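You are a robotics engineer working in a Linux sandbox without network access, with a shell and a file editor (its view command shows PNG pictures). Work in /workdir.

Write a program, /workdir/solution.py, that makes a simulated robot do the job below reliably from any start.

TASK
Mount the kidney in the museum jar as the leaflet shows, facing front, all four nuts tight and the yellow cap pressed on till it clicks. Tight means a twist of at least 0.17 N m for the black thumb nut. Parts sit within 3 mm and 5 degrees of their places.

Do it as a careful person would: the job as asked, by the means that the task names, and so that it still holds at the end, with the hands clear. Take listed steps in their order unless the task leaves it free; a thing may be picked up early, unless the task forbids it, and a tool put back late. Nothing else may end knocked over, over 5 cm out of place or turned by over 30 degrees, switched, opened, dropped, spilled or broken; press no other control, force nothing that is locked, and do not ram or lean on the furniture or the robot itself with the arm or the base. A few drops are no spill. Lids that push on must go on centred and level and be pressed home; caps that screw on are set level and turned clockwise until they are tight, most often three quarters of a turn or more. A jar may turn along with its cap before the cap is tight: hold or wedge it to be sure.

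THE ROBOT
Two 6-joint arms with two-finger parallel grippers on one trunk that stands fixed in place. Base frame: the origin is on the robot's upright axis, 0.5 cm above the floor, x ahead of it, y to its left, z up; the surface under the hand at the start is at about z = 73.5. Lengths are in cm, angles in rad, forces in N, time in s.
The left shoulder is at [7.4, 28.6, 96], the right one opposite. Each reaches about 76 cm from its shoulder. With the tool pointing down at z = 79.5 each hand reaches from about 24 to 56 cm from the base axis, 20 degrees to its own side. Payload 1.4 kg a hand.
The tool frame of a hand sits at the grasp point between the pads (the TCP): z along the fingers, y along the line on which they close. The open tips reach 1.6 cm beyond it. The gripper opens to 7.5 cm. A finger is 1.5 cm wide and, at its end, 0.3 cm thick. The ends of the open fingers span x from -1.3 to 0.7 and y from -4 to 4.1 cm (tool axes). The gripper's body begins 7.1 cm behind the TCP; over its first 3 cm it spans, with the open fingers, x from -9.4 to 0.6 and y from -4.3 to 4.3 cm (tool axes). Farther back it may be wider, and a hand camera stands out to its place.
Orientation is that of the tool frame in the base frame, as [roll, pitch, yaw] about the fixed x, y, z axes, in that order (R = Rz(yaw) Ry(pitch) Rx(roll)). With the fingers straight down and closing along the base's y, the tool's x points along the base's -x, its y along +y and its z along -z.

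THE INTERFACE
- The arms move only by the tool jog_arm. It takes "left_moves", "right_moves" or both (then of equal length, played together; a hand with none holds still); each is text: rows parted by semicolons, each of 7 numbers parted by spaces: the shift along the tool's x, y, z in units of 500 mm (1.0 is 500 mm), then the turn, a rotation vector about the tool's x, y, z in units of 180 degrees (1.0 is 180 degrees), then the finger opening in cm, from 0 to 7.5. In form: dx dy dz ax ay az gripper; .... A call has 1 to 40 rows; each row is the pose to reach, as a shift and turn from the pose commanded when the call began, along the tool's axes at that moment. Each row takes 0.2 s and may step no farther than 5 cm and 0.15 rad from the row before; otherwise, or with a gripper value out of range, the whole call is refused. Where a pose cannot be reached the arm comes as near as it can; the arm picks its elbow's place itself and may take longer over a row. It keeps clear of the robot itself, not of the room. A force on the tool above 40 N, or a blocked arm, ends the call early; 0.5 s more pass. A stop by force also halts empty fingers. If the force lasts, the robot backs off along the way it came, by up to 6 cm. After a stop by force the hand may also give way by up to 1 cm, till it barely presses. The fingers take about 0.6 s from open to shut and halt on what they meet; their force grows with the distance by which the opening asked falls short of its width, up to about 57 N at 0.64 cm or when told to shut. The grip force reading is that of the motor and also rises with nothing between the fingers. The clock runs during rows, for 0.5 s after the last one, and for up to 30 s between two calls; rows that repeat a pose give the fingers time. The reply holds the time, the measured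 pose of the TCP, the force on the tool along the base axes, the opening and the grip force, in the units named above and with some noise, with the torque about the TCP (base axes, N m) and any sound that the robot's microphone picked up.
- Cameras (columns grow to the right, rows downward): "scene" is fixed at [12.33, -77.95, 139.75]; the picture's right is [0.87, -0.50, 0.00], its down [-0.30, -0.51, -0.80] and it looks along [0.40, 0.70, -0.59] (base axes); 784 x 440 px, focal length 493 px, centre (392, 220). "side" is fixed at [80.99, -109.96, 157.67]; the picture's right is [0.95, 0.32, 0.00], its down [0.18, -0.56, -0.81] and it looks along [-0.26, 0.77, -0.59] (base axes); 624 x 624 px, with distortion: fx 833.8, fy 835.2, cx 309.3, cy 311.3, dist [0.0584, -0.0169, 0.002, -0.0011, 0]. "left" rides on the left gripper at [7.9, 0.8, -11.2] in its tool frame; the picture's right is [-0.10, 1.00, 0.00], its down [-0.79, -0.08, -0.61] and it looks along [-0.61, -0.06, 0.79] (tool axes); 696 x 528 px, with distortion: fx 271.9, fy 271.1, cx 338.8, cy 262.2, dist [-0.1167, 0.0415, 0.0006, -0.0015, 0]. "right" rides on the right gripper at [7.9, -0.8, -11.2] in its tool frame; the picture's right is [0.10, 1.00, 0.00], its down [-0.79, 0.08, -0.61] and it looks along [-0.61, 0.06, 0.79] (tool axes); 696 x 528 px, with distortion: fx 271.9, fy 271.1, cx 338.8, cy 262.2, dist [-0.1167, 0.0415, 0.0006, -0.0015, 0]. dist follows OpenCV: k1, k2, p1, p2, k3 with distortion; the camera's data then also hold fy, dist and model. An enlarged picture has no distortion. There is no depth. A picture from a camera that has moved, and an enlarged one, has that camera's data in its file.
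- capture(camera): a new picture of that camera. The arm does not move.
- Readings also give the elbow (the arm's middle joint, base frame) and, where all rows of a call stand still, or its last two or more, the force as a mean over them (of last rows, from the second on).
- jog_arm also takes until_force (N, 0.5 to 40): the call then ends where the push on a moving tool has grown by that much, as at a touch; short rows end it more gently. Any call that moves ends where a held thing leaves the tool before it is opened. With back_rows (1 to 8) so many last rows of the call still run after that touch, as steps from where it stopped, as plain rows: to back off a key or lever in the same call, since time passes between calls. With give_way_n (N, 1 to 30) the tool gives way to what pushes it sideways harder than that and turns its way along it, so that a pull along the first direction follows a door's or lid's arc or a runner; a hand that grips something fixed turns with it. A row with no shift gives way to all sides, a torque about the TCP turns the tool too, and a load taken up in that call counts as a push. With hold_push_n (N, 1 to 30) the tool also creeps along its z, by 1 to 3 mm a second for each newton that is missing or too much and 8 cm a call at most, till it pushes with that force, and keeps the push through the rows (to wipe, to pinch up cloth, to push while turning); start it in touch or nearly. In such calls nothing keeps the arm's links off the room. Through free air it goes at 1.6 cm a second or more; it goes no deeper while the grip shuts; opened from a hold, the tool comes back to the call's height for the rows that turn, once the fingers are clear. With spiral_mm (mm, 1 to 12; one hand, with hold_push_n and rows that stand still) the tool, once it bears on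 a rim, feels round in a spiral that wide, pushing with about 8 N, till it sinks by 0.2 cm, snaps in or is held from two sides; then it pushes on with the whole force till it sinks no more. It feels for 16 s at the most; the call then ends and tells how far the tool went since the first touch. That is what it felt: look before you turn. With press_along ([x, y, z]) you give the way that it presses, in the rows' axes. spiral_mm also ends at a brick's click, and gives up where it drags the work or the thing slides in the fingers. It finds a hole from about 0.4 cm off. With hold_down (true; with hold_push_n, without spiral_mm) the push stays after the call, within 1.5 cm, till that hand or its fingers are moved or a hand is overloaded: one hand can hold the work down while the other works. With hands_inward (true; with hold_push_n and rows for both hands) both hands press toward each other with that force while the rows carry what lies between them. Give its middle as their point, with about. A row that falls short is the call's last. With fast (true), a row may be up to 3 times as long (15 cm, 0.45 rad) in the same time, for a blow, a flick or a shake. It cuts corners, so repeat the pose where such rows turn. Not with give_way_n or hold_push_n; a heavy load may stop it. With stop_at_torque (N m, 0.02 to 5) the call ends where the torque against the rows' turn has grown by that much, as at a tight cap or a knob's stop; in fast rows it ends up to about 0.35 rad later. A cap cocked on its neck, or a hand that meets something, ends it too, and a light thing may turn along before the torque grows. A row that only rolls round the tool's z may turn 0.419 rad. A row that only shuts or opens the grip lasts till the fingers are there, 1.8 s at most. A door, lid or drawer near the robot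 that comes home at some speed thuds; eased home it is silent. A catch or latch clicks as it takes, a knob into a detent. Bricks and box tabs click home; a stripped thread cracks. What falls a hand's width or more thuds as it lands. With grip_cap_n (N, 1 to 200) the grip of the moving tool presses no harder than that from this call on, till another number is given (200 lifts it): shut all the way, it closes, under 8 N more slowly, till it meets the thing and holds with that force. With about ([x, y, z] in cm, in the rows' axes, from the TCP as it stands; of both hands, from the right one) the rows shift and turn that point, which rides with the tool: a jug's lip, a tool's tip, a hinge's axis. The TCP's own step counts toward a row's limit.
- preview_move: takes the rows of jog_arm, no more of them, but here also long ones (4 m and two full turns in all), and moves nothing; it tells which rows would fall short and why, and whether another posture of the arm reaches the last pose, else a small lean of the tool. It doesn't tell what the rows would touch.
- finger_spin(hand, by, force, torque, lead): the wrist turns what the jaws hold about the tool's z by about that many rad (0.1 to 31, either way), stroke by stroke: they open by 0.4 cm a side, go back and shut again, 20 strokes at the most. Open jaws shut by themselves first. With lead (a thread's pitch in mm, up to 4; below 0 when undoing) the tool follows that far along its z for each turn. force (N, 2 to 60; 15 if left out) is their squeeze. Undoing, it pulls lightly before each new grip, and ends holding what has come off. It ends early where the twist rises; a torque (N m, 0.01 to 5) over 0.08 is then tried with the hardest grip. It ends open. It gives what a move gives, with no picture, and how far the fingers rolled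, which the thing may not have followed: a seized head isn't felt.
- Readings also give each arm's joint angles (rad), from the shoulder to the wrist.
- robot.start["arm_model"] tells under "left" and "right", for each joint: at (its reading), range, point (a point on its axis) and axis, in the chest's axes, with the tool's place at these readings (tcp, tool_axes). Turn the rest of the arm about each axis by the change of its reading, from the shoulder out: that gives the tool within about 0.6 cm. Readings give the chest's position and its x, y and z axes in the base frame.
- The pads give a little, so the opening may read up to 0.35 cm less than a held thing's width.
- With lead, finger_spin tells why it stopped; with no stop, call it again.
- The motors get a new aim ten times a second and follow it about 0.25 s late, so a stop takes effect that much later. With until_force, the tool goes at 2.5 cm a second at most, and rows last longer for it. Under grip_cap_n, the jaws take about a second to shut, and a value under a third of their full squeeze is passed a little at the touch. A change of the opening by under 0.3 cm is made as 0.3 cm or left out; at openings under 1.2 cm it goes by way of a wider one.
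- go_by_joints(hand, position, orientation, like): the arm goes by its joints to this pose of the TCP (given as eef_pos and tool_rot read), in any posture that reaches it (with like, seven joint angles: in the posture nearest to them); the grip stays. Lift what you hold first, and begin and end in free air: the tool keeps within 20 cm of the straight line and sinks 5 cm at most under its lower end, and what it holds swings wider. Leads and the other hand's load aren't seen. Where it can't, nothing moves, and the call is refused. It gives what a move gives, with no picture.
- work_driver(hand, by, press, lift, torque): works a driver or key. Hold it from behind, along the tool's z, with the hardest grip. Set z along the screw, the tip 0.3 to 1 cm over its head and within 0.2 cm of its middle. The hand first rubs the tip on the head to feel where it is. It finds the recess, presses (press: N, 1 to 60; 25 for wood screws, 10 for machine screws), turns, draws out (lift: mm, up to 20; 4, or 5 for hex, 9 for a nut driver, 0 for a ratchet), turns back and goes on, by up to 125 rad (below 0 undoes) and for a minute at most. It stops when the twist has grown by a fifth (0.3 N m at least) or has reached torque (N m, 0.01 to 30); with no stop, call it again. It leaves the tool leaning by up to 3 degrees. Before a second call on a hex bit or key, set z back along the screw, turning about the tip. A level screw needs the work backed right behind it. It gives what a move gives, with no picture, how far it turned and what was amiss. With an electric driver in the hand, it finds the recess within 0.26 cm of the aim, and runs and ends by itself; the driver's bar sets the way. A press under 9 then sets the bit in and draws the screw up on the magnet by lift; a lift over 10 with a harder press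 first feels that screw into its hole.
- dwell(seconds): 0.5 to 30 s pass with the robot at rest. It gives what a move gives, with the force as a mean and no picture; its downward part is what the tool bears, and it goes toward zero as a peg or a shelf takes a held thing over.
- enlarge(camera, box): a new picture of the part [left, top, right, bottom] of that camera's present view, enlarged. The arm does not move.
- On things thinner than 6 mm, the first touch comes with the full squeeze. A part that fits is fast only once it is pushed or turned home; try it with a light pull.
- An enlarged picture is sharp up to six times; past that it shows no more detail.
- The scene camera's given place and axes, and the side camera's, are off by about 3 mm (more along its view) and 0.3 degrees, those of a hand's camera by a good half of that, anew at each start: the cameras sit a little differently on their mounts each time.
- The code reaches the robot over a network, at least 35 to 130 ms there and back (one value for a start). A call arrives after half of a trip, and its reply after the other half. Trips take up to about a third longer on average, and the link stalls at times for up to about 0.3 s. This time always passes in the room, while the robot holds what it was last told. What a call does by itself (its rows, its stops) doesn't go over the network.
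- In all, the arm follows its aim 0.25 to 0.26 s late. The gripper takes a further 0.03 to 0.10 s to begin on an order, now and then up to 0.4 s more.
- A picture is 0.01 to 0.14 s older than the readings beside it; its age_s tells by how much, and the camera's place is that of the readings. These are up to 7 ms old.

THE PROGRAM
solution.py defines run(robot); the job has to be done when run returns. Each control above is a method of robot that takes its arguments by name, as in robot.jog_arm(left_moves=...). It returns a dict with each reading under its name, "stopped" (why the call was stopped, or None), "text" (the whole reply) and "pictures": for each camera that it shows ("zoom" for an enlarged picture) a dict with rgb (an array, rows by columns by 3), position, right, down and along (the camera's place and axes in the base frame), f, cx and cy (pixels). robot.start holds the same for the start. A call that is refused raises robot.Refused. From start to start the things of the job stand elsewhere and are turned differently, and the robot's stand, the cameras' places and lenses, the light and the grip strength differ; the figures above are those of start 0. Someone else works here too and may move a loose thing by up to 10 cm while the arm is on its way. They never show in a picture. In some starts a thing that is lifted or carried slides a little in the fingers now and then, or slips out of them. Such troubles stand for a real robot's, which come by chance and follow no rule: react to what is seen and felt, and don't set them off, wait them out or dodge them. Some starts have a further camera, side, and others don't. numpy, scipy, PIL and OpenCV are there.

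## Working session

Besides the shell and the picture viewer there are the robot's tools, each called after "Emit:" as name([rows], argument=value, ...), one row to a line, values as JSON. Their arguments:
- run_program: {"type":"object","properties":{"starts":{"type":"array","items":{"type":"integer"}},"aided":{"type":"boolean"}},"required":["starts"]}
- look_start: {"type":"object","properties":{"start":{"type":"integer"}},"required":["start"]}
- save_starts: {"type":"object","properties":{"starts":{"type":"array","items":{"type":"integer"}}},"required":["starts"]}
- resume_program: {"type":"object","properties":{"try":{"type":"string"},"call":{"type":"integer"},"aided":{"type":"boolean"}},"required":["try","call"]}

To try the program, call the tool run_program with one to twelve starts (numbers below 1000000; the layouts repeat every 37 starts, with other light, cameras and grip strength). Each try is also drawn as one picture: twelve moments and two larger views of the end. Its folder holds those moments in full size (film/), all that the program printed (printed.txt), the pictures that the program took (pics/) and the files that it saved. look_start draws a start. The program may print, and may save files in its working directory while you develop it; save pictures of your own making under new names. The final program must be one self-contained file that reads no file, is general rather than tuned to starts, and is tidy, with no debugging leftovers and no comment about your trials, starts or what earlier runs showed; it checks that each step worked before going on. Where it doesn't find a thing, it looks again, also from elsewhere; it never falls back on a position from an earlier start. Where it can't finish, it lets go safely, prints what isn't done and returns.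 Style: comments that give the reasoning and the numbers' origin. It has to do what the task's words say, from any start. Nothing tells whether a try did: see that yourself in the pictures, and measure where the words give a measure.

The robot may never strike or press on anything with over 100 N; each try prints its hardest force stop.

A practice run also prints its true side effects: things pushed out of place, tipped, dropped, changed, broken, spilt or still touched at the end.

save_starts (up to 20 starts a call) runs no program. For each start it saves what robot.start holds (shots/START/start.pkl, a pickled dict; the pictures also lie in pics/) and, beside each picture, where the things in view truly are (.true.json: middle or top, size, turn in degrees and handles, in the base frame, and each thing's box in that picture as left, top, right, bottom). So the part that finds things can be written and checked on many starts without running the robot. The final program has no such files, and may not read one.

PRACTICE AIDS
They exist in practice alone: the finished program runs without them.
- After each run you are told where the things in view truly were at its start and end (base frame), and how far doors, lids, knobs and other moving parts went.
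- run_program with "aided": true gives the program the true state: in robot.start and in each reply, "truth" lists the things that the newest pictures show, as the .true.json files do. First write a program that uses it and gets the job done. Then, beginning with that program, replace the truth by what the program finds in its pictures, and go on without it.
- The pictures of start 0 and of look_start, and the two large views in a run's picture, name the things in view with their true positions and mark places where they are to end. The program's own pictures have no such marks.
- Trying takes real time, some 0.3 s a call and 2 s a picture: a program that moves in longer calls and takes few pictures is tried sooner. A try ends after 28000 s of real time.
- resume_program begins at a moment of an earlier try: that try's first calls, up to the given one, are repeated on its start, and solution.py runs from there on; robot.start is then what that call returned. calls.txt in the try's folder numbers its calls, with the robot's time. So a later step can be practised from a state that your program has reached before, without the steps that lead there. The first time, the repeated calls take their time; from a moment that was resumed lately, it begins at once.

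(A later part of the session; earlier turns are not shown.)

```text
    ~~~~~~~~~~~~~~~^^^^^^^^^^^^^^^^^^^^^^^^^
  File "solution.py", line 2081, in find_sheet
    poses = inv(self.table.pose) @ [*sheet_guesses(views, sheet, places, self.gasket)[:4], self.jar.pose @ seat]
                                     ~~~~~~~~~~~~~^^^^^^^^^^^^^^^^^^^^^^^^^^^^^^^^^^^
  File "solution.py", line 957, in sheet_guesses
    place = places[sum(sample(p, view.project(places[None]))[0, :, 0] for view, p in zip(views, pictures)).argmax()]
                   ~~~^^^^^^^^^^^^^^^^^^^^^^^^^^^^^^^^^^^^^^^^^^^^^^^^^^^^^^^^^^^^^^^^^^^^^^^^^^^^^^^^^^^^
  File "solution.py", line 957, in <genexpr>
    place = places[sum(sample(p, view.project(places[None]))[0, :, 0] for view, p in zip(views, pictures)).argmax()]
                       ~~~~~~^^^^^^^^^^^^^^^^^^^^^^^^^^^^^^^
  File "solution.py", line 557, in sample
    return cv2.remap(picture, u, v, cv2.INTER_LINEAR, borderMode=cv2.BORDER_REPLICATE)
           ~~~~~~~~~^^^^^^^^^^^^^^^^^^^^^^^^^^^^^^^^^^^^^^^^^^^^^^^^^^^^^^^^^^^^^^^^^^
cv2.error: OpenCV(4.12.0) /io/opencv/modules/imgproc/src/imgwarp.cpp:1713: error: (-215:Assertion failed) dst.cols < SHRT_MAX && dst.rows < SHRT_MAX && src.cols < SHRT_MAX && src.rows < SHRT_MAX in function 'remap'

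start 14: the program crashed; ended at 274 s after 249 calls; force stops 0; side effects: none; picture: runs/074_start14/film.png
truly, at the start (base frame, cm): blue backing plate middle [69.9, 15.8, 81.2], turned -103.0 degrees; kidney mount middle [63.0, 17.4, 81.2], turned -103.0 degrees; red fibre gasket middle [51.5, 26.3, 76.4], turned -115.0 degrees; clear jar lid middle [65.5, -34.3, 76.2], turned -104.0 degrees; black thumb nut middle [45.0, -3.0, 75.5], turned -33.0 degrees; black thumb nut middle [34.5, -21.7, 75.5], turned -77.0 degrees; black thumb nut middle [39.9, -3.6, 75.5], turned -16.0 degrees; black thumb nut middle [36.7, -14.6, 75.5], turned -13.0 degrees; yellow filler cap middle [43.3, -32.5, 75.6], turned 107.0 degrees; museum jar middle [56.5, -1.3, 83.2], turned -102.0 degrees; gasket rest middle [51.5, 26.3, 75.5], turned -115.0 degrees
truly, at the end (base frame, cm): blue backing plate middle [57.3, -1.2, 82.6], turned -83.0 degrees; kidney mount middle [52.5, -1.8, 90.5], turned -65.0 degrees; red fibre gasket middle [51.5, 26.3, 76.4], turned -115.0 degrees; clear jar lid middle [65.5, -34.3, 76.2], turned -104.0 degrees; black thumb nut middle [45.0, -3.0, 75.5], turned -33.0 degrees; black thumb nut middle [34.5, -21.7, 75.5], turned -77.0 degrees; black thumb nut middle [39.9, -3.6, 75.5], turned -16.0 degrees; black thumb nut middle [36.7, -14.6, 75.5], turned -13.0 degrees; yellow filler cap middle [43.3, -32.5, 75.6], turned 107.0 degrees; gasket rest middle [51.5, 26.3, 75.5], turned -115.0 degrees
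drop kidney mount 34 40
Mishap: test drop
Traceback (most recent call last):
  File "solution.py", line 2736, in run
    part(robot, 0, 4)
    ~~~~^^^^^^^^^^^^^
  File "solution.py", line 2701, in part
    if not b.attempt(step): print('FAILED', name); break
           ~~~~~~~~~^^^^^^
  File "solution.py", line 2692, in attempt
    return _attempt(s, step)
  File "solution.py", line 2536, in attempt
    step()
    ~~~~^^
  File "solution.py", line 2478, in <lambda>
    yield "the kidney mount in the front groove", lambda: self.fit_sheet(self.mount)
                                                          ~~~~~~~~~~~~~~^^^^^^^^^^^^
  File "solution.py", line 2324, in fit_sheet
    self.find_sheet(sheet, fitting.seats[0])
    ~~~~~~~~~~~~~~~^^^^^^^^^^^^^^^^^^^^^^^^^
  File "solution.py", line 2081, in find_sheet
    poses = inv(self.table.pose) @ [*sheet_guesses(views, sheet, places, self.gasket)[:4], self.jar.pose @ seat]
                                     ~~~~~~~~~~~~~^^^^^^^^^^^^^^^^^^^^^^^^^^^^^^^^^^^
  File "solution.py", line 957, in sheet_guesses
    place = places[sum(sample(p, view.project(places[None]))[0, :, 0] for view, p in zip(views, pictures)).argmax()]
                   ~~~^^^^^^^^^^^^^^^^^^^^^^^^^^^^^^^^^^^^^^^^^^^^^^^^^^^^^^^^^^^^^^^^^^^^^^^^^^^^^^^^^^^^
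  File "solution.py", line 957, in <genexpr>
    place = places[sum(sample(p, view.project(places[None]))[0, :, 0] for view, p in zip(views, pictures)).argmax()]
                       ~~~~~~^^^^^^^^^^^^^^^^^^^^^^^^^^^^^^^
  File "solution.py", line 557, in sample
    return cv2.remap(picture, u, v, cv2.INTER_LINEAR, borderMode=cv2.BORDER_REPLICATE)
           ~~~~~~~~~^^^^^^^^^^^^^^^^^^^^^^^^^^^^^^^^^^^^^^^^^^^^^^^^^^^^^^^^^^^^^^^^^^
cv2.error: OpenCV(4.12.0) /io/opencv/modules/imgproc/src/imgwarp.cpp:1713: error: (-215:Assertion failed) dst.cols < SHRT_MAX && dst.rows < SHRT_MAX && src.cols < SHRT_MAX && src.rows < SHRT_MAX in function 'remap'

start 16: the program crashed; ended at 217 s after 181 calls; force stops 0; side effects: none; picture: runs/074_start16/film.png
truly, at the start (base frame, cm): blue backing plate middle [66.9, 26.4, 80.3], turned -75.0 degrees; kidney mount middle [60.1, 24.6, 80.3], turned -75.0 degrees; red fibre gasket middle [44.0, 21.8, 75.5], turned -93.0 degrees; clear jar lid middle [57.0, -23.7, 75.3], turned 91.0 degrees; black thumb nut middle [47.1, -19.2, 74.6], turned 151.0 degrees; black thumb nut middle [32.3, -21.9, 74.6], turned 40.0 degrees; black thumb nut middle [39.9, -9.1, 74.6], turned 87.0 degrees; black thumb nut middle [38.9, -20.3, 74.6], turned -24.0 degrees; yellow filler cap middle [32.0, -16.8, 74.7], turned -97.0 degrees; molar tooth middle [54.1, -58.0, 77.2], turned -93.0 degrees; gasket rest middle [44.0, 21.8, 74.6], turned -93.0 degrees; incisor tooth middle [53.9, -63.8, 77.5], turned -93.0 degrees; premolar tooth middle [53.6, -69.6, 77.3], turned -93.0 degrees; canine tooth middle [60.7, -58.3, 77.7], turned -93.0 degrees
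truly, at the end (base frame, cm): blue backing plate middle [53.1, 1.3, 81.7], turned -93.0 degrees; kidney mount middle [28.7, -0.8, 75.1], turned -95.0 degrees; red fibre gasket middle [44.0, 21.8, 75.5], turned -93.0 degrees; clear jar lid middle [57.0, -23.7, 75.3], turned 91.0 degrees; black thumb nut middle [47.1, -19.2, 74.6], turned 151.0 degrees; black thumb nut middle [32.3, -21.9, 74.6], turned 40.0 degrees; black thumb nut middle [39.9, -9.1, 74.6], turned 87.0 degrees; black thumb nut middle [38.9, -20.3, 74.6], turned -24.0 degrees; yellow filler cap middle [32.0, -16.8, 74.7], turned -97.0 degrees; gasket rest middle [44.0, 21.8, 74.6], turned -93.0 degrees; museum jar middle [51.1, 1.5, 82.2], turned -93.0 degrees
drop kidney mount 41 48
Mishap: test drop
Traceback (most recent call last):
  File "solution.py", line 2736, in run
    part(robot, 0, 4)
    ~~~~^^^^^^^^^^^^^
  File "solution.py", line 2701, in part
    if not b.attempt(step): print('FAILED', name); break
           ~~~~~~~~~^^^^^^
  File "solution.py", line 2692, in attempt
    return _attempt(s, step)
  File "solution.py", line 2536, in attempt
    step()
    ~~~~^^
  File "solution.py", line 2478, in <lambda>
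    yield "the kidney mount in the front groove", lambda: self.fit_sheet(self.mount)
                                                          ~~~~~~~~~~~~~~^^^^^^^^^^^^
  File "solution.py", line 2324, in fit_sheet
    self.find_sheet(sheet, fitting.seats[0])
    ~~~~~~~~~~~~~~~^^^^^^^^^^^^^^^^^^^^^^^^^
  File "solution.py", line 2081, in find_sheet
    poses = inv(self.table.pose) @ [*sheet_guesses(views, sheet, places, self.gasket)[:4], self.jar.pose @ seat]
                                     ~~~~~~~~~~~~~^^^^^^^^^^^^^^^^^^^^^^^^^^^^^^^^^^^
  File "solution.py", line 957, in sheet_guesses
    place = places[sum(sample(p, view.project(places[None]))[0, :, 0] for view, p in zip(views, pictures)).argmax()]
                   ~~~^^^^^^^^^^^^^^^^^^^^^^^^^^^^^^^^^^^^^^^^^^^^^^^^^^^^^^^^^^^^^^^^^^^^^^^^^^^^^^^^^^^^
  File "solution.py", line 957, in <genexpr>
    place = places[sum(sample(p, view.project(places[None]))[0, :, 0] for view, p in zip(views, pictures)).argmax()]
                       ~~~~~~^^^^^^^^^^^^^^^^^^^^^^^^^^^^^^^
  File "solution.py", line 557, in sample
    return cv2.remap(picture, u, v, cv2.INTER_LINEAR, borderMode=cv2.BORDER_REPLICATE)
           ~~~~~~~~~^^^^^^^^^^^^^^^^^^^^^^^^^^^^^^^^^^^^^^^^^^^^^^^^^^^^^^^^^^^^^^^^^^
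cv2.error: OpenCV(4.12.0) /io/opencv/modules/imgproc/src/imgwarp.cpp:1713: error: (-215:Assertion failed) dst.cols < SHRT_MAX && dst.rows < SHRT_MAX && src.cols < SHRT_MAX && src.rows < SHRT_MAX in function 'remap'

start 18: the program crashed; ended at 132 s after 119 calls; force stops 0; side effects: none; picture: runs/074_start18/film.png
truly, at the start (base frame, cm): blue backing plate middle [67.7, 11.7, 80.5], turned -75.0 degrees; kidney mount middle [60.9, 9.8, 80.5], turned -75.0 degrees; red fibre gasket middle [42.1, 13.2, 75.7], turned -107.0 degrees; clear jar lid middle [37.7, -6.7, 75.5], turned -104.0 degrees; black thumb nut middle [45.4, -31.3, 74.8], turned 156.0 degrees; black thumb nut middle [29.2, -28.4, 74.8], turned -9.0 degrees; black thumb nut middle [47.0, -20.6, 74.8], turned -39.0 degrees; black thumb nut middle [52.5, -26.2, 74.8], turned 15.0 degrees; yellow filler cap middle [37.6, -24.5, 74.9], turned -173.0 degrees; molar tooth middle [44.3, -66.5, 77.4], turned -103.0 degrees; incisor tooth middle [43.0, -72.2, 77.7], turned -103.0 degrees; canine tooth middle [50.8, -68.0, 78.0], turned -103.0 degrees; gasket rest middle [42.1, 13.2, 74.8], turned -107.0 degrees; premolar tooth middle [41.7, -77.8, 77.6], turned -103.0 degrees; molar tooth middle [49.4, -73.7, 77.4], turned -103.0 degrees; tooth holder middle [45.6, -75.7, 75.9], turned -103.0 degrees
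truly, at the end (base frame, cm): blue backing plate middle [53.3, -7.5, 90.6], turned -92.0 degrees; kidney mount middle [60.8, 9.8, 80.5], turned -75.0 degrees; red fibre gasket middle [42.1, 13.2, 75.7], turned -107.0 degrees; clear jar lid middle [37.7, -6.7, 75.5], turned -104.0 degrees; black thumb nut middle [45.4, -31.3, 74.8], turned 156.0 degrees; black thumb nut middle [29.2, -28.4, 74.8], turned -9.0 degrees; black thumb nut middle [47.0, -20.6, 74.8], turned -39.0 degrees; black thumb nut middle [52.5, -26.2, 74.8], turned 15.0 degrees; yellow filler cap middle [37.6, -24.5, 74.9], turned -173.0 degrees; gasket rest middle [42.1, 13.2, 74.8], turned -107.0 degrees; museum jar middle [51.4, -7.4, 82.5], turned -91.0 degrees
drop blue plate 41 45
Mishap: test drop
Traceback (most recent call last):
  File "solution.py", line 2736, in run
    part(robot, 0, 4)
    ~~~~^^^^^^^^^^^^^
  File "solution.py", line 2701, in part
    if not b.attempt(step): print('FAILED', name); break
           ~~~~~~~~~^^^^^^
  File "solution.py", line 2692, in attempt
    return _attempt(s, step)
  File "solution.py", line 2536, in attempt
    step()
    ~~~~^^
  File "solution.py", line 2477, in <lambda>
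    yield "the blue plate in the rear groove", lambda: self.fit_sheet(self.plate)
                                                       ~~~~~~~~~~~~~~^^^^^^^^^^^^
  File "solution.py", line 2324, in fit_sheet
    self.find_sheet(sheet, fitting.seats[0])
    ~~~~~~~~~~~~~~~^^^^^^^^^^^^^^^^^^^^^^^^^
  File "solution.py", line 2081, in find_sheet
    poses = inv(self.table.pose) @ [*sheet_guesses(views, sheet, places, self.gasket)[:4], self.jar.pose @ seat]
                                     ~~~~~~~~~~~~~^^^^^^^^^^^^^^^^^^^^^^^^^^^^^^^^^^^
  File "solution.py", line 957, in sheet_guesses
    place = places[sum(sample(p, view.project(places[None]))[0, :, 0] for view, p in zip(views, pictures)).argmax()]
                   ~~~^^^^^^^^^^^^^^^^^^^^^^^^^^^^^^^^^^^^^^^^^^^^^^^^^^^^^^^^^^^^^^^^^^^^^^^^^^^^^^^^^^^^
  File "solution.py", line 957, in <genexpr>
    place = places[sum(sample(p, view.project(places[None]))[0, :, 0] for view, p in zip(views, pictures)).argmax()]
                       ~~~~~~^^^^^^^^^^^^^^^^^^^^^^^^^^^^^^^
  File "solution.py", line 557, in sample
    return cv2.remap(picture, u, v, cv2.INTER_LINEAR, borderMode=cv2.BORDER_REPLICATE)
           ~~~~~~~~~^^^^^^^^^^^^^^^^^^^^^^^^^^^^^^^^^^^^^^^^^^^^^^^^^^^^^^^^^^^^^^^^^^
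cv2.error: OpenCV(4.12.0) /io/opencv/modules/imgproc/src/imgwarp.cpp:1713: error: (-215:Assertion failed) dst.cols < SHRT_MAX && dst.rows < SHRT_MAX && src.cols < SHRT_MAX && src.rows < SHRT_MAX in function 'remap'

start 20: the program crashed; ended at 138 s after 131 calls; force stops 0; side effects: none; picture: runs/074_start20/film.png
truly, at the start (base frame, cm): blue backing plate middle [70.9, 17.6, 79.6], turned -102.0 degrees; kidney mount middle [64.0, 19.1, 79.6], turned -102.0 degrees; red fibre gasket middle [39.9, 27.5, 74.8], turned -75.0 degrees; clear jar lid middle [59.3, -23.8, 74.6], turned -21.0 degrees; black thumb nut middle [33.1, -12.8, 73.9], turned 9.0 degrees; black thumb nut middle [33.1, -22.1, 73.9], turned 62.0 degrees; black thumb nut middle [43.0, -1.5, 73.9], turned 11.0 degrees; black thumb nut middle [41.4, -13.2, 73.9], turned 5.0 degrees; yellow filler cap middle [50.6, -36.6, 74.0], turned 15.0 degrees; museum jar middle [53.0, 0.0, 81.6], turned -93.0 degrees; gasket rest middle [39.9, 27.5, 73.9], turned -75.0 degrees
truly, at the end (base frame, cm): blue backing plate middle [65.3, -5.3, 78.3], turned -97.0 degrees; kidney mount middle [64.0, 16.2, 79.6], turned -67.0 degrees; red fibre gasket middle [39.9, 27.5, 74.8], turned -75.0 degrees; clear jar lid middle [59.3, -23.8, 74.6], turned -21.0 degrees; black thumb nut middle [33.1, -12.8, 73.9], turned 9.0 degrees; black thumb nut middle [33.1, -22.1, 73.9], turned 62.0 degrees; black thumb nut middle [43.0, -1.5, 73.9], turned 11.0 degrees; black thumb nut middle [41.4, -13.2, 73.9], turned 5.0 degrees; yellow filler cap middle [50.6, -36.6, 74.0], turned 15.0 degrees; gasket rest middle [39.9, 27.5, 73.9], turned -75.0 degrees
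drop blue plate 25 40
Mishap: test drop
Traceback (most recent call last):
  File "solution.py", line 2736, in run
    part(robot, 0, 4)
    ~~~~^^^^^^^^^^^^^
  File "solution.py", line 2701, in part
    if not b.attempt(step): print('FAILED', name); break
           ~~~~~~~~~^^^^^^
  File "solution.py", line 2692, in attempt
    return _attempt(s, step)
  File "solution.py", line 2536, in attempt
    step()
    ~~~~^^
  File "solution.py", line 2477, in <lambda>
    yield "the blue plate in the rear groove", lambda: self.fit_sheet(self.plate)
                                                       ~~~~~~~~~~~~~~^^^^^^^^^^^^
  File "solution.py", line 2324, in fit_sheet
    self.find_sheet(sheet, fitting.seats[0])
    ~~~~~~~~~~~~~~~^^^^^^^^^^^^^^^^^^^^^^^^^
  File "solution.py", line 2081, in find_sheet
    poses = inv(self.table.pose) @ [*sheet_guesses(views, sheet, places, self.gasket)[:4], self.jar.pose @ seat]
                                     ~~~~~~~~~~~~~^^^^^^^^^^^^^^^^^^^^^^^^^^^^^^^^^^^
  File "solution.py", line 957, in sheet_guesses
    place = places[sum(sample(p, view.project(places[None]))[0, :, 0] for view, p in zip(views, pictures)).argmax()]
                   ~~~^^^^^^^^^^^^^^^^^^^^^^^^^^^^^^^^^^^^^^^^^^^^^^^^^^^^^^^^^^^^^^^^^^^^^^^^^^^^^^^^^^^^
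  File "solution.py", line 957, in <genexpr>
    place = places[sum(sample(p, view.project(places[None]))[0, :, 0] for view, p in zip(views, pictures)).argmax()]
                       ~~~~~~^^^^^^^^^^^^^^^^^^^^^^^^^^^^^^^
  File "solution.py", line 557, in sample
    return cv2.remap(picture, u, v, cv2.INTER_LINEAR, borderMode=cv2.BORDER_REPLICATE)
           ~~~~~~~~~^^^^^^^^^^^^^^^^^^^^^^^^^^^^^^^^^^^^^^^^^^^^^^^^^^^^^^^^^^^^^^^^^^
cv2.error: OpenCV(4.12.0) /io/opencv/modules/imgproc/src/imgwarp.cpp:1713: error: (-215:Assertion failed) dst.cols < SHRT_MAX && dst.rows < SHRT_MAX && src.cols < SHRT_MAX && src.rows < SHRT_MAX in function 'remap'

start 22: the program crashed; ended at 209 s after 198 calls; force stops 0; side effects: jar mount on the floor; picture: runs/074_start22/film.png
truly, at the start (base frame, cm): blue backing plate middle [67.1, 21.2, 79.8], turned -76.0 degrees; kidney mount middle [60.2, 19.6, 79.8], turned -76.0 degrees; red fibre gasket middle [41.3, 18.9, 75.0], turned -88.0 degrees; clear jar lid middle [61.8, -30.6, 74.8], turned -17.0 degrees; black thumb nut middle [41.1, -12.1, 74.1], turned 68.0 degrees; black thumb nut middle [37.7, -21.2, 74.1], turned 13.0 degrees; black thumb nut middle [49.5, -19.5, 74.1], turned -10.0 degrees; black thumb nut middle [43.3, -20.6, 74.1], turned 11.0 degrees; yellow filler cap middle [42.6, -28.5, 74.2], turned -29.0 degrees; museum jar middle [55.9, -4.0, 81.7], turned -92.0 degrees; gasket rest middle [41.3, 18.9, 74.1], turned -88.0 degrees
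truly, at the end (base frame, cm): blue backing plate middle [57.8, -4.1, 81.2], turned -92.0 degrees; kidney mount middle [-2.3, 158.5, 0.3], turned 109.0 degrees; red fibre gasket middle [41.3, 18.9, 75.0], turned -88.0 degrees; clear jar lid middle [61.8, -30.6, 74.8], turned -17.0 degrees; black thumb nut middle [41.1, -12.1, 74.1], turned 68.0 degrees; black thumb nut middle [37.7, -21.2, 74.1], turned 13.0 degrees; black thumb nut middle [49.5, -19.5, 74.1], turned -10.0 degrees; black thumb nut middle [43.3, -20.6, 74.1], turned 11.0 degrees; yellow filler cap middle [42.6, -28.5, 74.2], turned -29.0 degrees; gasket rest middle [41.3, 18.9, 74.1], turned -88.0 degrees
drop kidney mount 29 49
Mishap: test drop
Traceback (most recent call last):
  File "solution.py", line 2736, in run
    part(robot, 0, 4)
    ~~~~^^^^^^^^^^^^^
  File "solution.py", line 2701, in part
    if not b.attempt(step): print('FAILED', name); break
           ~~~~~~~~~^^^^^^
  File "solution.py", line 2692, in attempt
    return _attempt(s, step)
  File "solution.py", line 2536, in attempt
    step()
    ~~~~^^
  File "solution.py", line 2478, in <lambda>
    yield "the kidney mount in the front groove", lambda: self.fit_sheet(self.mount)
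                                                          ~~~~~~~~~~~~~~^^^^^^^^^^^^
  File "solution.py", line 2324, in fit_sheet
    self.find_sheet(sheet, fitting.seats[0])
    ~~~~~~~~~~~~~~~^^^^^^^^^^^^^^^^^^^^^^^^^
  File "solution.py", line 2081, in find_sheet
    poses = inv(self.table.pose) @ [*sheet_guesses(views, sheet, places, self.gasket)[:4], self.jar.pose @ seat]
                                     ~~~~~~~~~~~~~^^^^^^^^^^^^^^^^^^^^^^^^^^^^^^^^^^^
  File "solution.py", line 957, in sheet_guesses
    place = places[sum(sample(p, view.project(places[None]))[0, :, 0] for view, p in zip(views, pictures)).argmax()]
                   ~~~^^^^^^^^^^^^^^^^^^^^^^^^^^^^^^^^^^^^^^^^^^^^^^^^^^^^^^^^^^^^^^^^^^^^^^^^^^^^^^^^^^^^
  File "solution.py", line 957, in <genexpr>
    place = places[sum(sample(p, view.project(places[None]))[0, :, 0] for view, p in zip(views, pictures)).argmax()]
                       ~~~~~~^^^^^^^^^^^^^^^^^^^^^^^^^^^^^^^
  File "solution.py", line 557, in sample
    return cv2.remap(picture, u, v, cv2.INTER_LINEAR, borderMode=cv2.BORDER_REPLICATE)
           ~~~~~~~~~^^^^^^^^^^^^^^^^^^^^^^^^^^^^^^^^^^^^^^^^^^^^^^^^^^^^^^^^^^^^^^^^^^
cv2.error: OpenCV(4.12.0) /io/opencv/modules/imgproc/src/imgwarp.cpp:1713: error: (-215:Assertion failed) dst.cols < SHRT_MAX && dst.rows < SHRT_MAX && src.cols < SHRT_MAX && src.rows < SHRT_MAX in function 'remap'
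```

```bash
cd /workdir && ls p && wc -l p/* && cat p/7z_fallen.py
```

```text
1_base.py
2_shapes.py
3_vision.py
4_arms.py
5_bench.py
6_hands.py
7_slide.py
7z_fallen.py
8_job.py
9_dev.py
   167 p/1_base.py
   255 p/2_shapes.py
   550 p/3_vision.py
   207 p/4_arms.py
   358 p/5_bench.py
   264 p/6_hands.py
   189 p/7_slide.py
   180 p/7z_fallen.py
   389 p/8_job.py
   145 p/9_dev.py
  2704 total
# ---------------------------------------------------------------------------
# Gathering up what has slipped out. A nut or the cap is tipped upright. A sheet
# is taken wherever it stands free, and passed from hand to hand till one of
# them holds it by its top.
# ---------------------------------------------------------------------------

SHEET_MIDDLE = np.array([0, 0, SHEET_HEIGHT / 2])
SHEET_FACES = grid(np.linspace(-5.1, 5.1, 41), both(0.23), np.linspace(0, SHEET_HEIGHT, 45))
SHEET_FLIPS = [np.eye(4), turn("z", np.pi)] + [shift(z=SHEET_HEIGHT) @ turn(axis, np.pi) for axis in "xy"]


def side_grips(sheet):
    """Grips 6 mm inside a sheet's sides and corners, from outside and clear of the kidney."""
    x, z, heading, lean = grid(both(4.5), np.linspace(0.6, SHEET_HEIGHT - 0.6, 4), (0, np.pi),
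                               np.arange(0, 360, 15) * DEG).T
    grips = shift(x, 0, z) @ leaning(heading, lean)
    outside = box_distance(apply(grips, [(0, 0, -0.3)])[:, 0], sheet.shape.boxes) > 0
    return grips[outside & (hand_shape(1.1).distance(apply(inv(grips), sheet.shape.points)).min(1) > 0)]


def edging(tool, back):
    """A tool on its way to its pose on a sheet: so far back along the fingers, and out from the middle."""
    outward = unit(apply(tool, [PAD])[..., 0, :] - SHEET_MIDDLE)
    return shift(*np.moveaxis(back * outward, -1, 0)) @ tool @ shift(z=-back)


def astride(tool):
    """Centre a tool that comes aslant to a sheet on what lies between its fingers.
    Returns it with the opening that leaves 3 mm a side or more."""
    x, y, z = apply(inv(tool), SHEET_FACES).T
    least, most = (np.interp(-z, -FINGER[:, 0], FINGER[:, i]) for i in (1, 2))
    y = y[(z < FINGER[0, 0] + 0.15) & (least - 0.15 < x) & (x < most + 0.15)]
    return tool @ shift(0, (y.min() + y.max()) / 2), max(np.ptp(y) + 0.6, 1.7)


class Gatherer(Slider):
    def __init__(self, robot):
        super().__init__(robot)
        self.fell_at = None        # where a part last left the fingers
        self.makeshift = False     # whether a sheet is held in a grip with which it can't be fitted

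    def turning_place(self, arm, thing, leans, opening):
        """The free place, the heading and the leans at which a hand can tilt farthest."""
        places = grid(np.arange(34, 53, 3), np.arange(-40, 41, 5), np.arange(-180, 180, 20) * DEG)
        places = places[self.on_top(places[:, :2])]
        x, y, heading = places.T[..., None]
        poses = self.table.pose @ shift(x, y, MIDDLE) @ leaning(heading, leans)
        fair = np.array([self.from_above(arm, thing, T, self.comfort(arm, T, opening, [thing], 0.5)) > self.EASY
                         for T in poses])
        best = (fair.sum(1) - norm(places[:, :2] - thing.pose[:2, 3]) / 30).argmax()
        return places[best, :2], places[best, 2], leans[fair[best]]

    def tip_up(self, thing, fitting):
        """Take up a round part that has fallen over, and set it down nearer to upright. Between its body
        meeting the table and its camera doing so, a hand tilts by just about a quarter turn."""
        axis, leans, options = thing.pose[:3, 2], np.arange(-34, 51, 6) * DEG, []
        headings = np.arange(24) * 15 * DEG if axis[2] < -0.7 else np.arctan2(axis[1], axis[0]) + np.array([0, np.pi])
        heading, lean = grid(headings, leans).T
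        x, y, _ = apply(thing.pose, [(0, 0, MIDDLE)])[0]
        grips = inv(thing.pose) @ shift(x, y, self.table.pose[2, 3] + 1.0) @ leaning(heading, lean)
        for arm in self.arms:
            ease = self.ease_of_taking(arm, thing, replace(fitting, grips=grips))
            place, yaw, last_leans = self.turning_place(arm, thing, leans, fitting.width + self.SPARE)
            for i in np.flatnonzero(ease > 0.3):
                for T in leaning(yaw, last_leans) @ inv(grips[i]):
                    tilt = np.arctan2(norm(T[:2, 2]), T[2, 2])
                    quarters = round(tilt / (np.pi / 2))
                    askew = abs(tilt - quarters * np.pi / 2)
                    if askew < (17 if quarters else 28) * DEG:      # it then falls onto that side
                        options.append((quarters + askew - 0.05 * min(ease[i], 3), arm, grips[i], place, T))
        if not options:
            raise Trouble(f"neither hand can set the {thing.name} upright")
        _, arm, grip, place, T = min(options, key=lambda option: option[0])
        log('tip', thing.name, arm.side, short(thing.pose @ grip), short(T))
        self.take_up(arm, thing, grip, fitting, [self.RISE])
        self.landings = [(self.table, lying(thing, place, T))]
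        self.set_down(arm)
        thing.placed = False
        self.survey([thing])

    def find_sheet(self, sheet, seat):
        """Find a sheet that has fallen, into its groove or anywhere else. It bounces and topples by
        two of its lengths or so. Of so many lies some fit one picture by chance, but not all."""
        places = apply(self.table.pose @ shift(*self.fell_at), grid(range(-22, 23), range(-22, 23), range(1, 21)))
        spread = np.repeat([0.25, 0.05], 3)
        for cameras in self.lookouts(self.arms):
            saved = self.belief.save()
            sheet.placed = False
            self.on_reply(self.robot.dwell(seconds=0.5))
            views = [camera.look(places[places[:, 2] < places[0, 2] + 6]) for camera in cameras]
            poses = inv(self.table.pose) @ [*sheet_guesses(views, sheet, places, self.gasket)[:4], self.jar.pose @ seat]
            sheet.put(self.table, poses[0], 4 * spread)
            self.try_poses(sheet, self.pictures(cameras, [sheet]), poses, spread, 0)
            sheet.loosen(spread / 3)
            fits = self.look(cameras, [sheet])[sheet]
            if len(fits) > 1 and np.mean(fits) > 0.52:
                x, y, z = apply(inv(self.jar.pose @ seat) @ sheet.pose, SHEET_CORNERS).T
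                if abs(x).max() < 5.6 and abs(y).max() < 0.4:
                    sheet.put(self.jar, shift(z=z.mean() - SHEET_HEIGHT / 2) @ seat, self.slip(sheet))
                return
            self.belief.restore(saved)
        raise Trouble(f"I can't find the {sheet.name}")

    def offers(self, giver):
        """Some hundred poses in free air between the arms in which a hand can hold out its sheet."""
        x, y, z, inward, lean, roll = self.belief.random.uniform((30, -6, 18, 0, 0.4, -2), (50, 14, 32, 1.6, 1.7, 2),
                                                                 (600, 6)).T
        poses = (self.table.pose @ shift(x, y * giver.outward, z) @ leaning(-inward * giver.outward, lean)
                 @ turn("z", roll))
        q, ease = giver.solve(poses)
        return poses[ease > 1][self.room(giver, q[ease > 1], ignoring=[self.other(giver)]) > 4]

    def regrips(self, arm, fitting, bases, slants):
        """The ways in an arm's reach to take a sheet, with what bears it at one of some poses. A grip with which
        it can be fitted has most merit; a low one leaves room for that. The plate is alike every way up."""
        sheet = fitting.things[0]
        final = fitting.grips[self.ease_at_jar(arm, fitting, self.jar.pose, self.holder.pose) > self.EASY]
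        grips = np.concatenate([final, side_grips(sheet)])
        worth = np.where(np.arange(len(grips)) < len(final), 0.6, -0.03 * grips[:, 2, 3])
        for flip in SHEET_FLIPS[:4 if sheet is self.plate else 1]:
            ease = np.min([arm.solve(bases @ sheet.value @ flip @ edging(grips[:, None] @ slants, back))[1]
                           for back in (0, 2)], 0)
            merit = ease.clip(None, 1.5) + worth[:, None] - 4 * Rotation.from_matrix(slants[:, :3, :3]).magnitude() ** 2
            for i, j in np.argwhere(ease > self.EASY):
                yield merit[i, j], arm, bases[j], flip, grips[i], slants[j], i < len(final)

    def plan_regrip(self, fitting, giver):
        """The best way with room enough to take a sheet from the giving hand, or else from where it lies.
        There the fingers may come aslant to it, so that the hand clears the table."""
        sheet = fitting.things[0]
        pitch, roll = grid(np.arange(-32, 33, 8) * DEG, np.arange(-15, 16, 15) * DEG).T
        slants = shift(*PAD) @ turn("x", pitch) @ turn("z", roll) @ inv(shift(*PAD))
        choices = np.broadcast_arrays(*((self.offers(giver), np.eye(4)) if giver else (self.table.pose, slants)))
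        options = [option for arm in self.arms if arm is not giver for option in self.regrips(arm, fitting, *choices)]
        for _, arm, base, flip, grip, slant, final in sorted(options, key=lambda option: -option[0]):
            (tool, opening), T = astride(grip @ slant), base @ sheet.value @ flip
            q, ease = arm.solve(np.array([T @ tool, T @ edging(tool, 2), shift(z=self.RISE) @ T @ tool]))
            if (ease.min() > 0.3 and self.room(arm, q, opening, [sheet, self.other(arm)]).min() > 0.1
                    and (not giver or self.apart(arm, q[:2], giver.solve(base)[0]).min() > 1)):
                log('regrip %.2f' % _, arm.side, short(base), short(grip), short(slant), opening, final, len(options))
                return arm, base, flip, grip, tool, opening, final
        raise Trouble(f"the fingers can't get at the {sheet.name}")

    def regain(self, fitting):
        """Get a fallen sheet into a grip with which it can be fitted. Off the table it is held lightly
        till it has swung square to the fingers, lest it be levered against what it lies on."""
        sheet = fitting.things[0]
        for _ in range(5):
            giver = next((arm for arm in self.arms if arm.held), None)
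            arm, base, flip, grip, tool, opening, final = self.plan_regrip(fitting, giver)
            sheet.put(sheet.parent, sheet.value @ flip, self.slip(sheet))
            arm.fingers(opening)
            if giver:
                self.travel(giver, base)
                self.go(arm, arm.solve(sheet.pose @ edging(tool, 2))[0])
            else:
                self.travel(arm, sheet.pose @ edging(tool, 2), [sheet.pose @ tool])
            for back in 2, 1, 0:
                self.confirm([sheet], self.eyes(arm))
                arm.settle(sheet.pose @ edging(tool, back), within=0.1)
            self.pinch(arm, sheet, fitting.width, fitting.force if giver else 20, more=opening - 1)
            log('shut', arm.width)
            given = inv(sheet.value)
            self.landings = self.landings[:1] if giver else [(self.table, sheet.value)]
            sheet.put(arm.tool, inv(grip), 2 * self.slip(sheet))
            arm.held, self.makeshift = sheet, not final
            if giver:
                giver.held = None
                giver.fingers(fitting.width + self.SPARE)
                giver.back_off(giver.pose @ inv(given) @ edging(given, 3))
            else:
                arm.back_off(shift(z=2 * self.RISE) @ arm.pose)
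                self.pinch(arm, sheet, fitting.width, fitting.force)
            self.confirm([sheet], self.eyes(arm))
            log('in hand', short(inv(sheet.value)))
            if final:
                return
        raise Trouble(f"I can't get hold of the top of the {sheet.name}")
```

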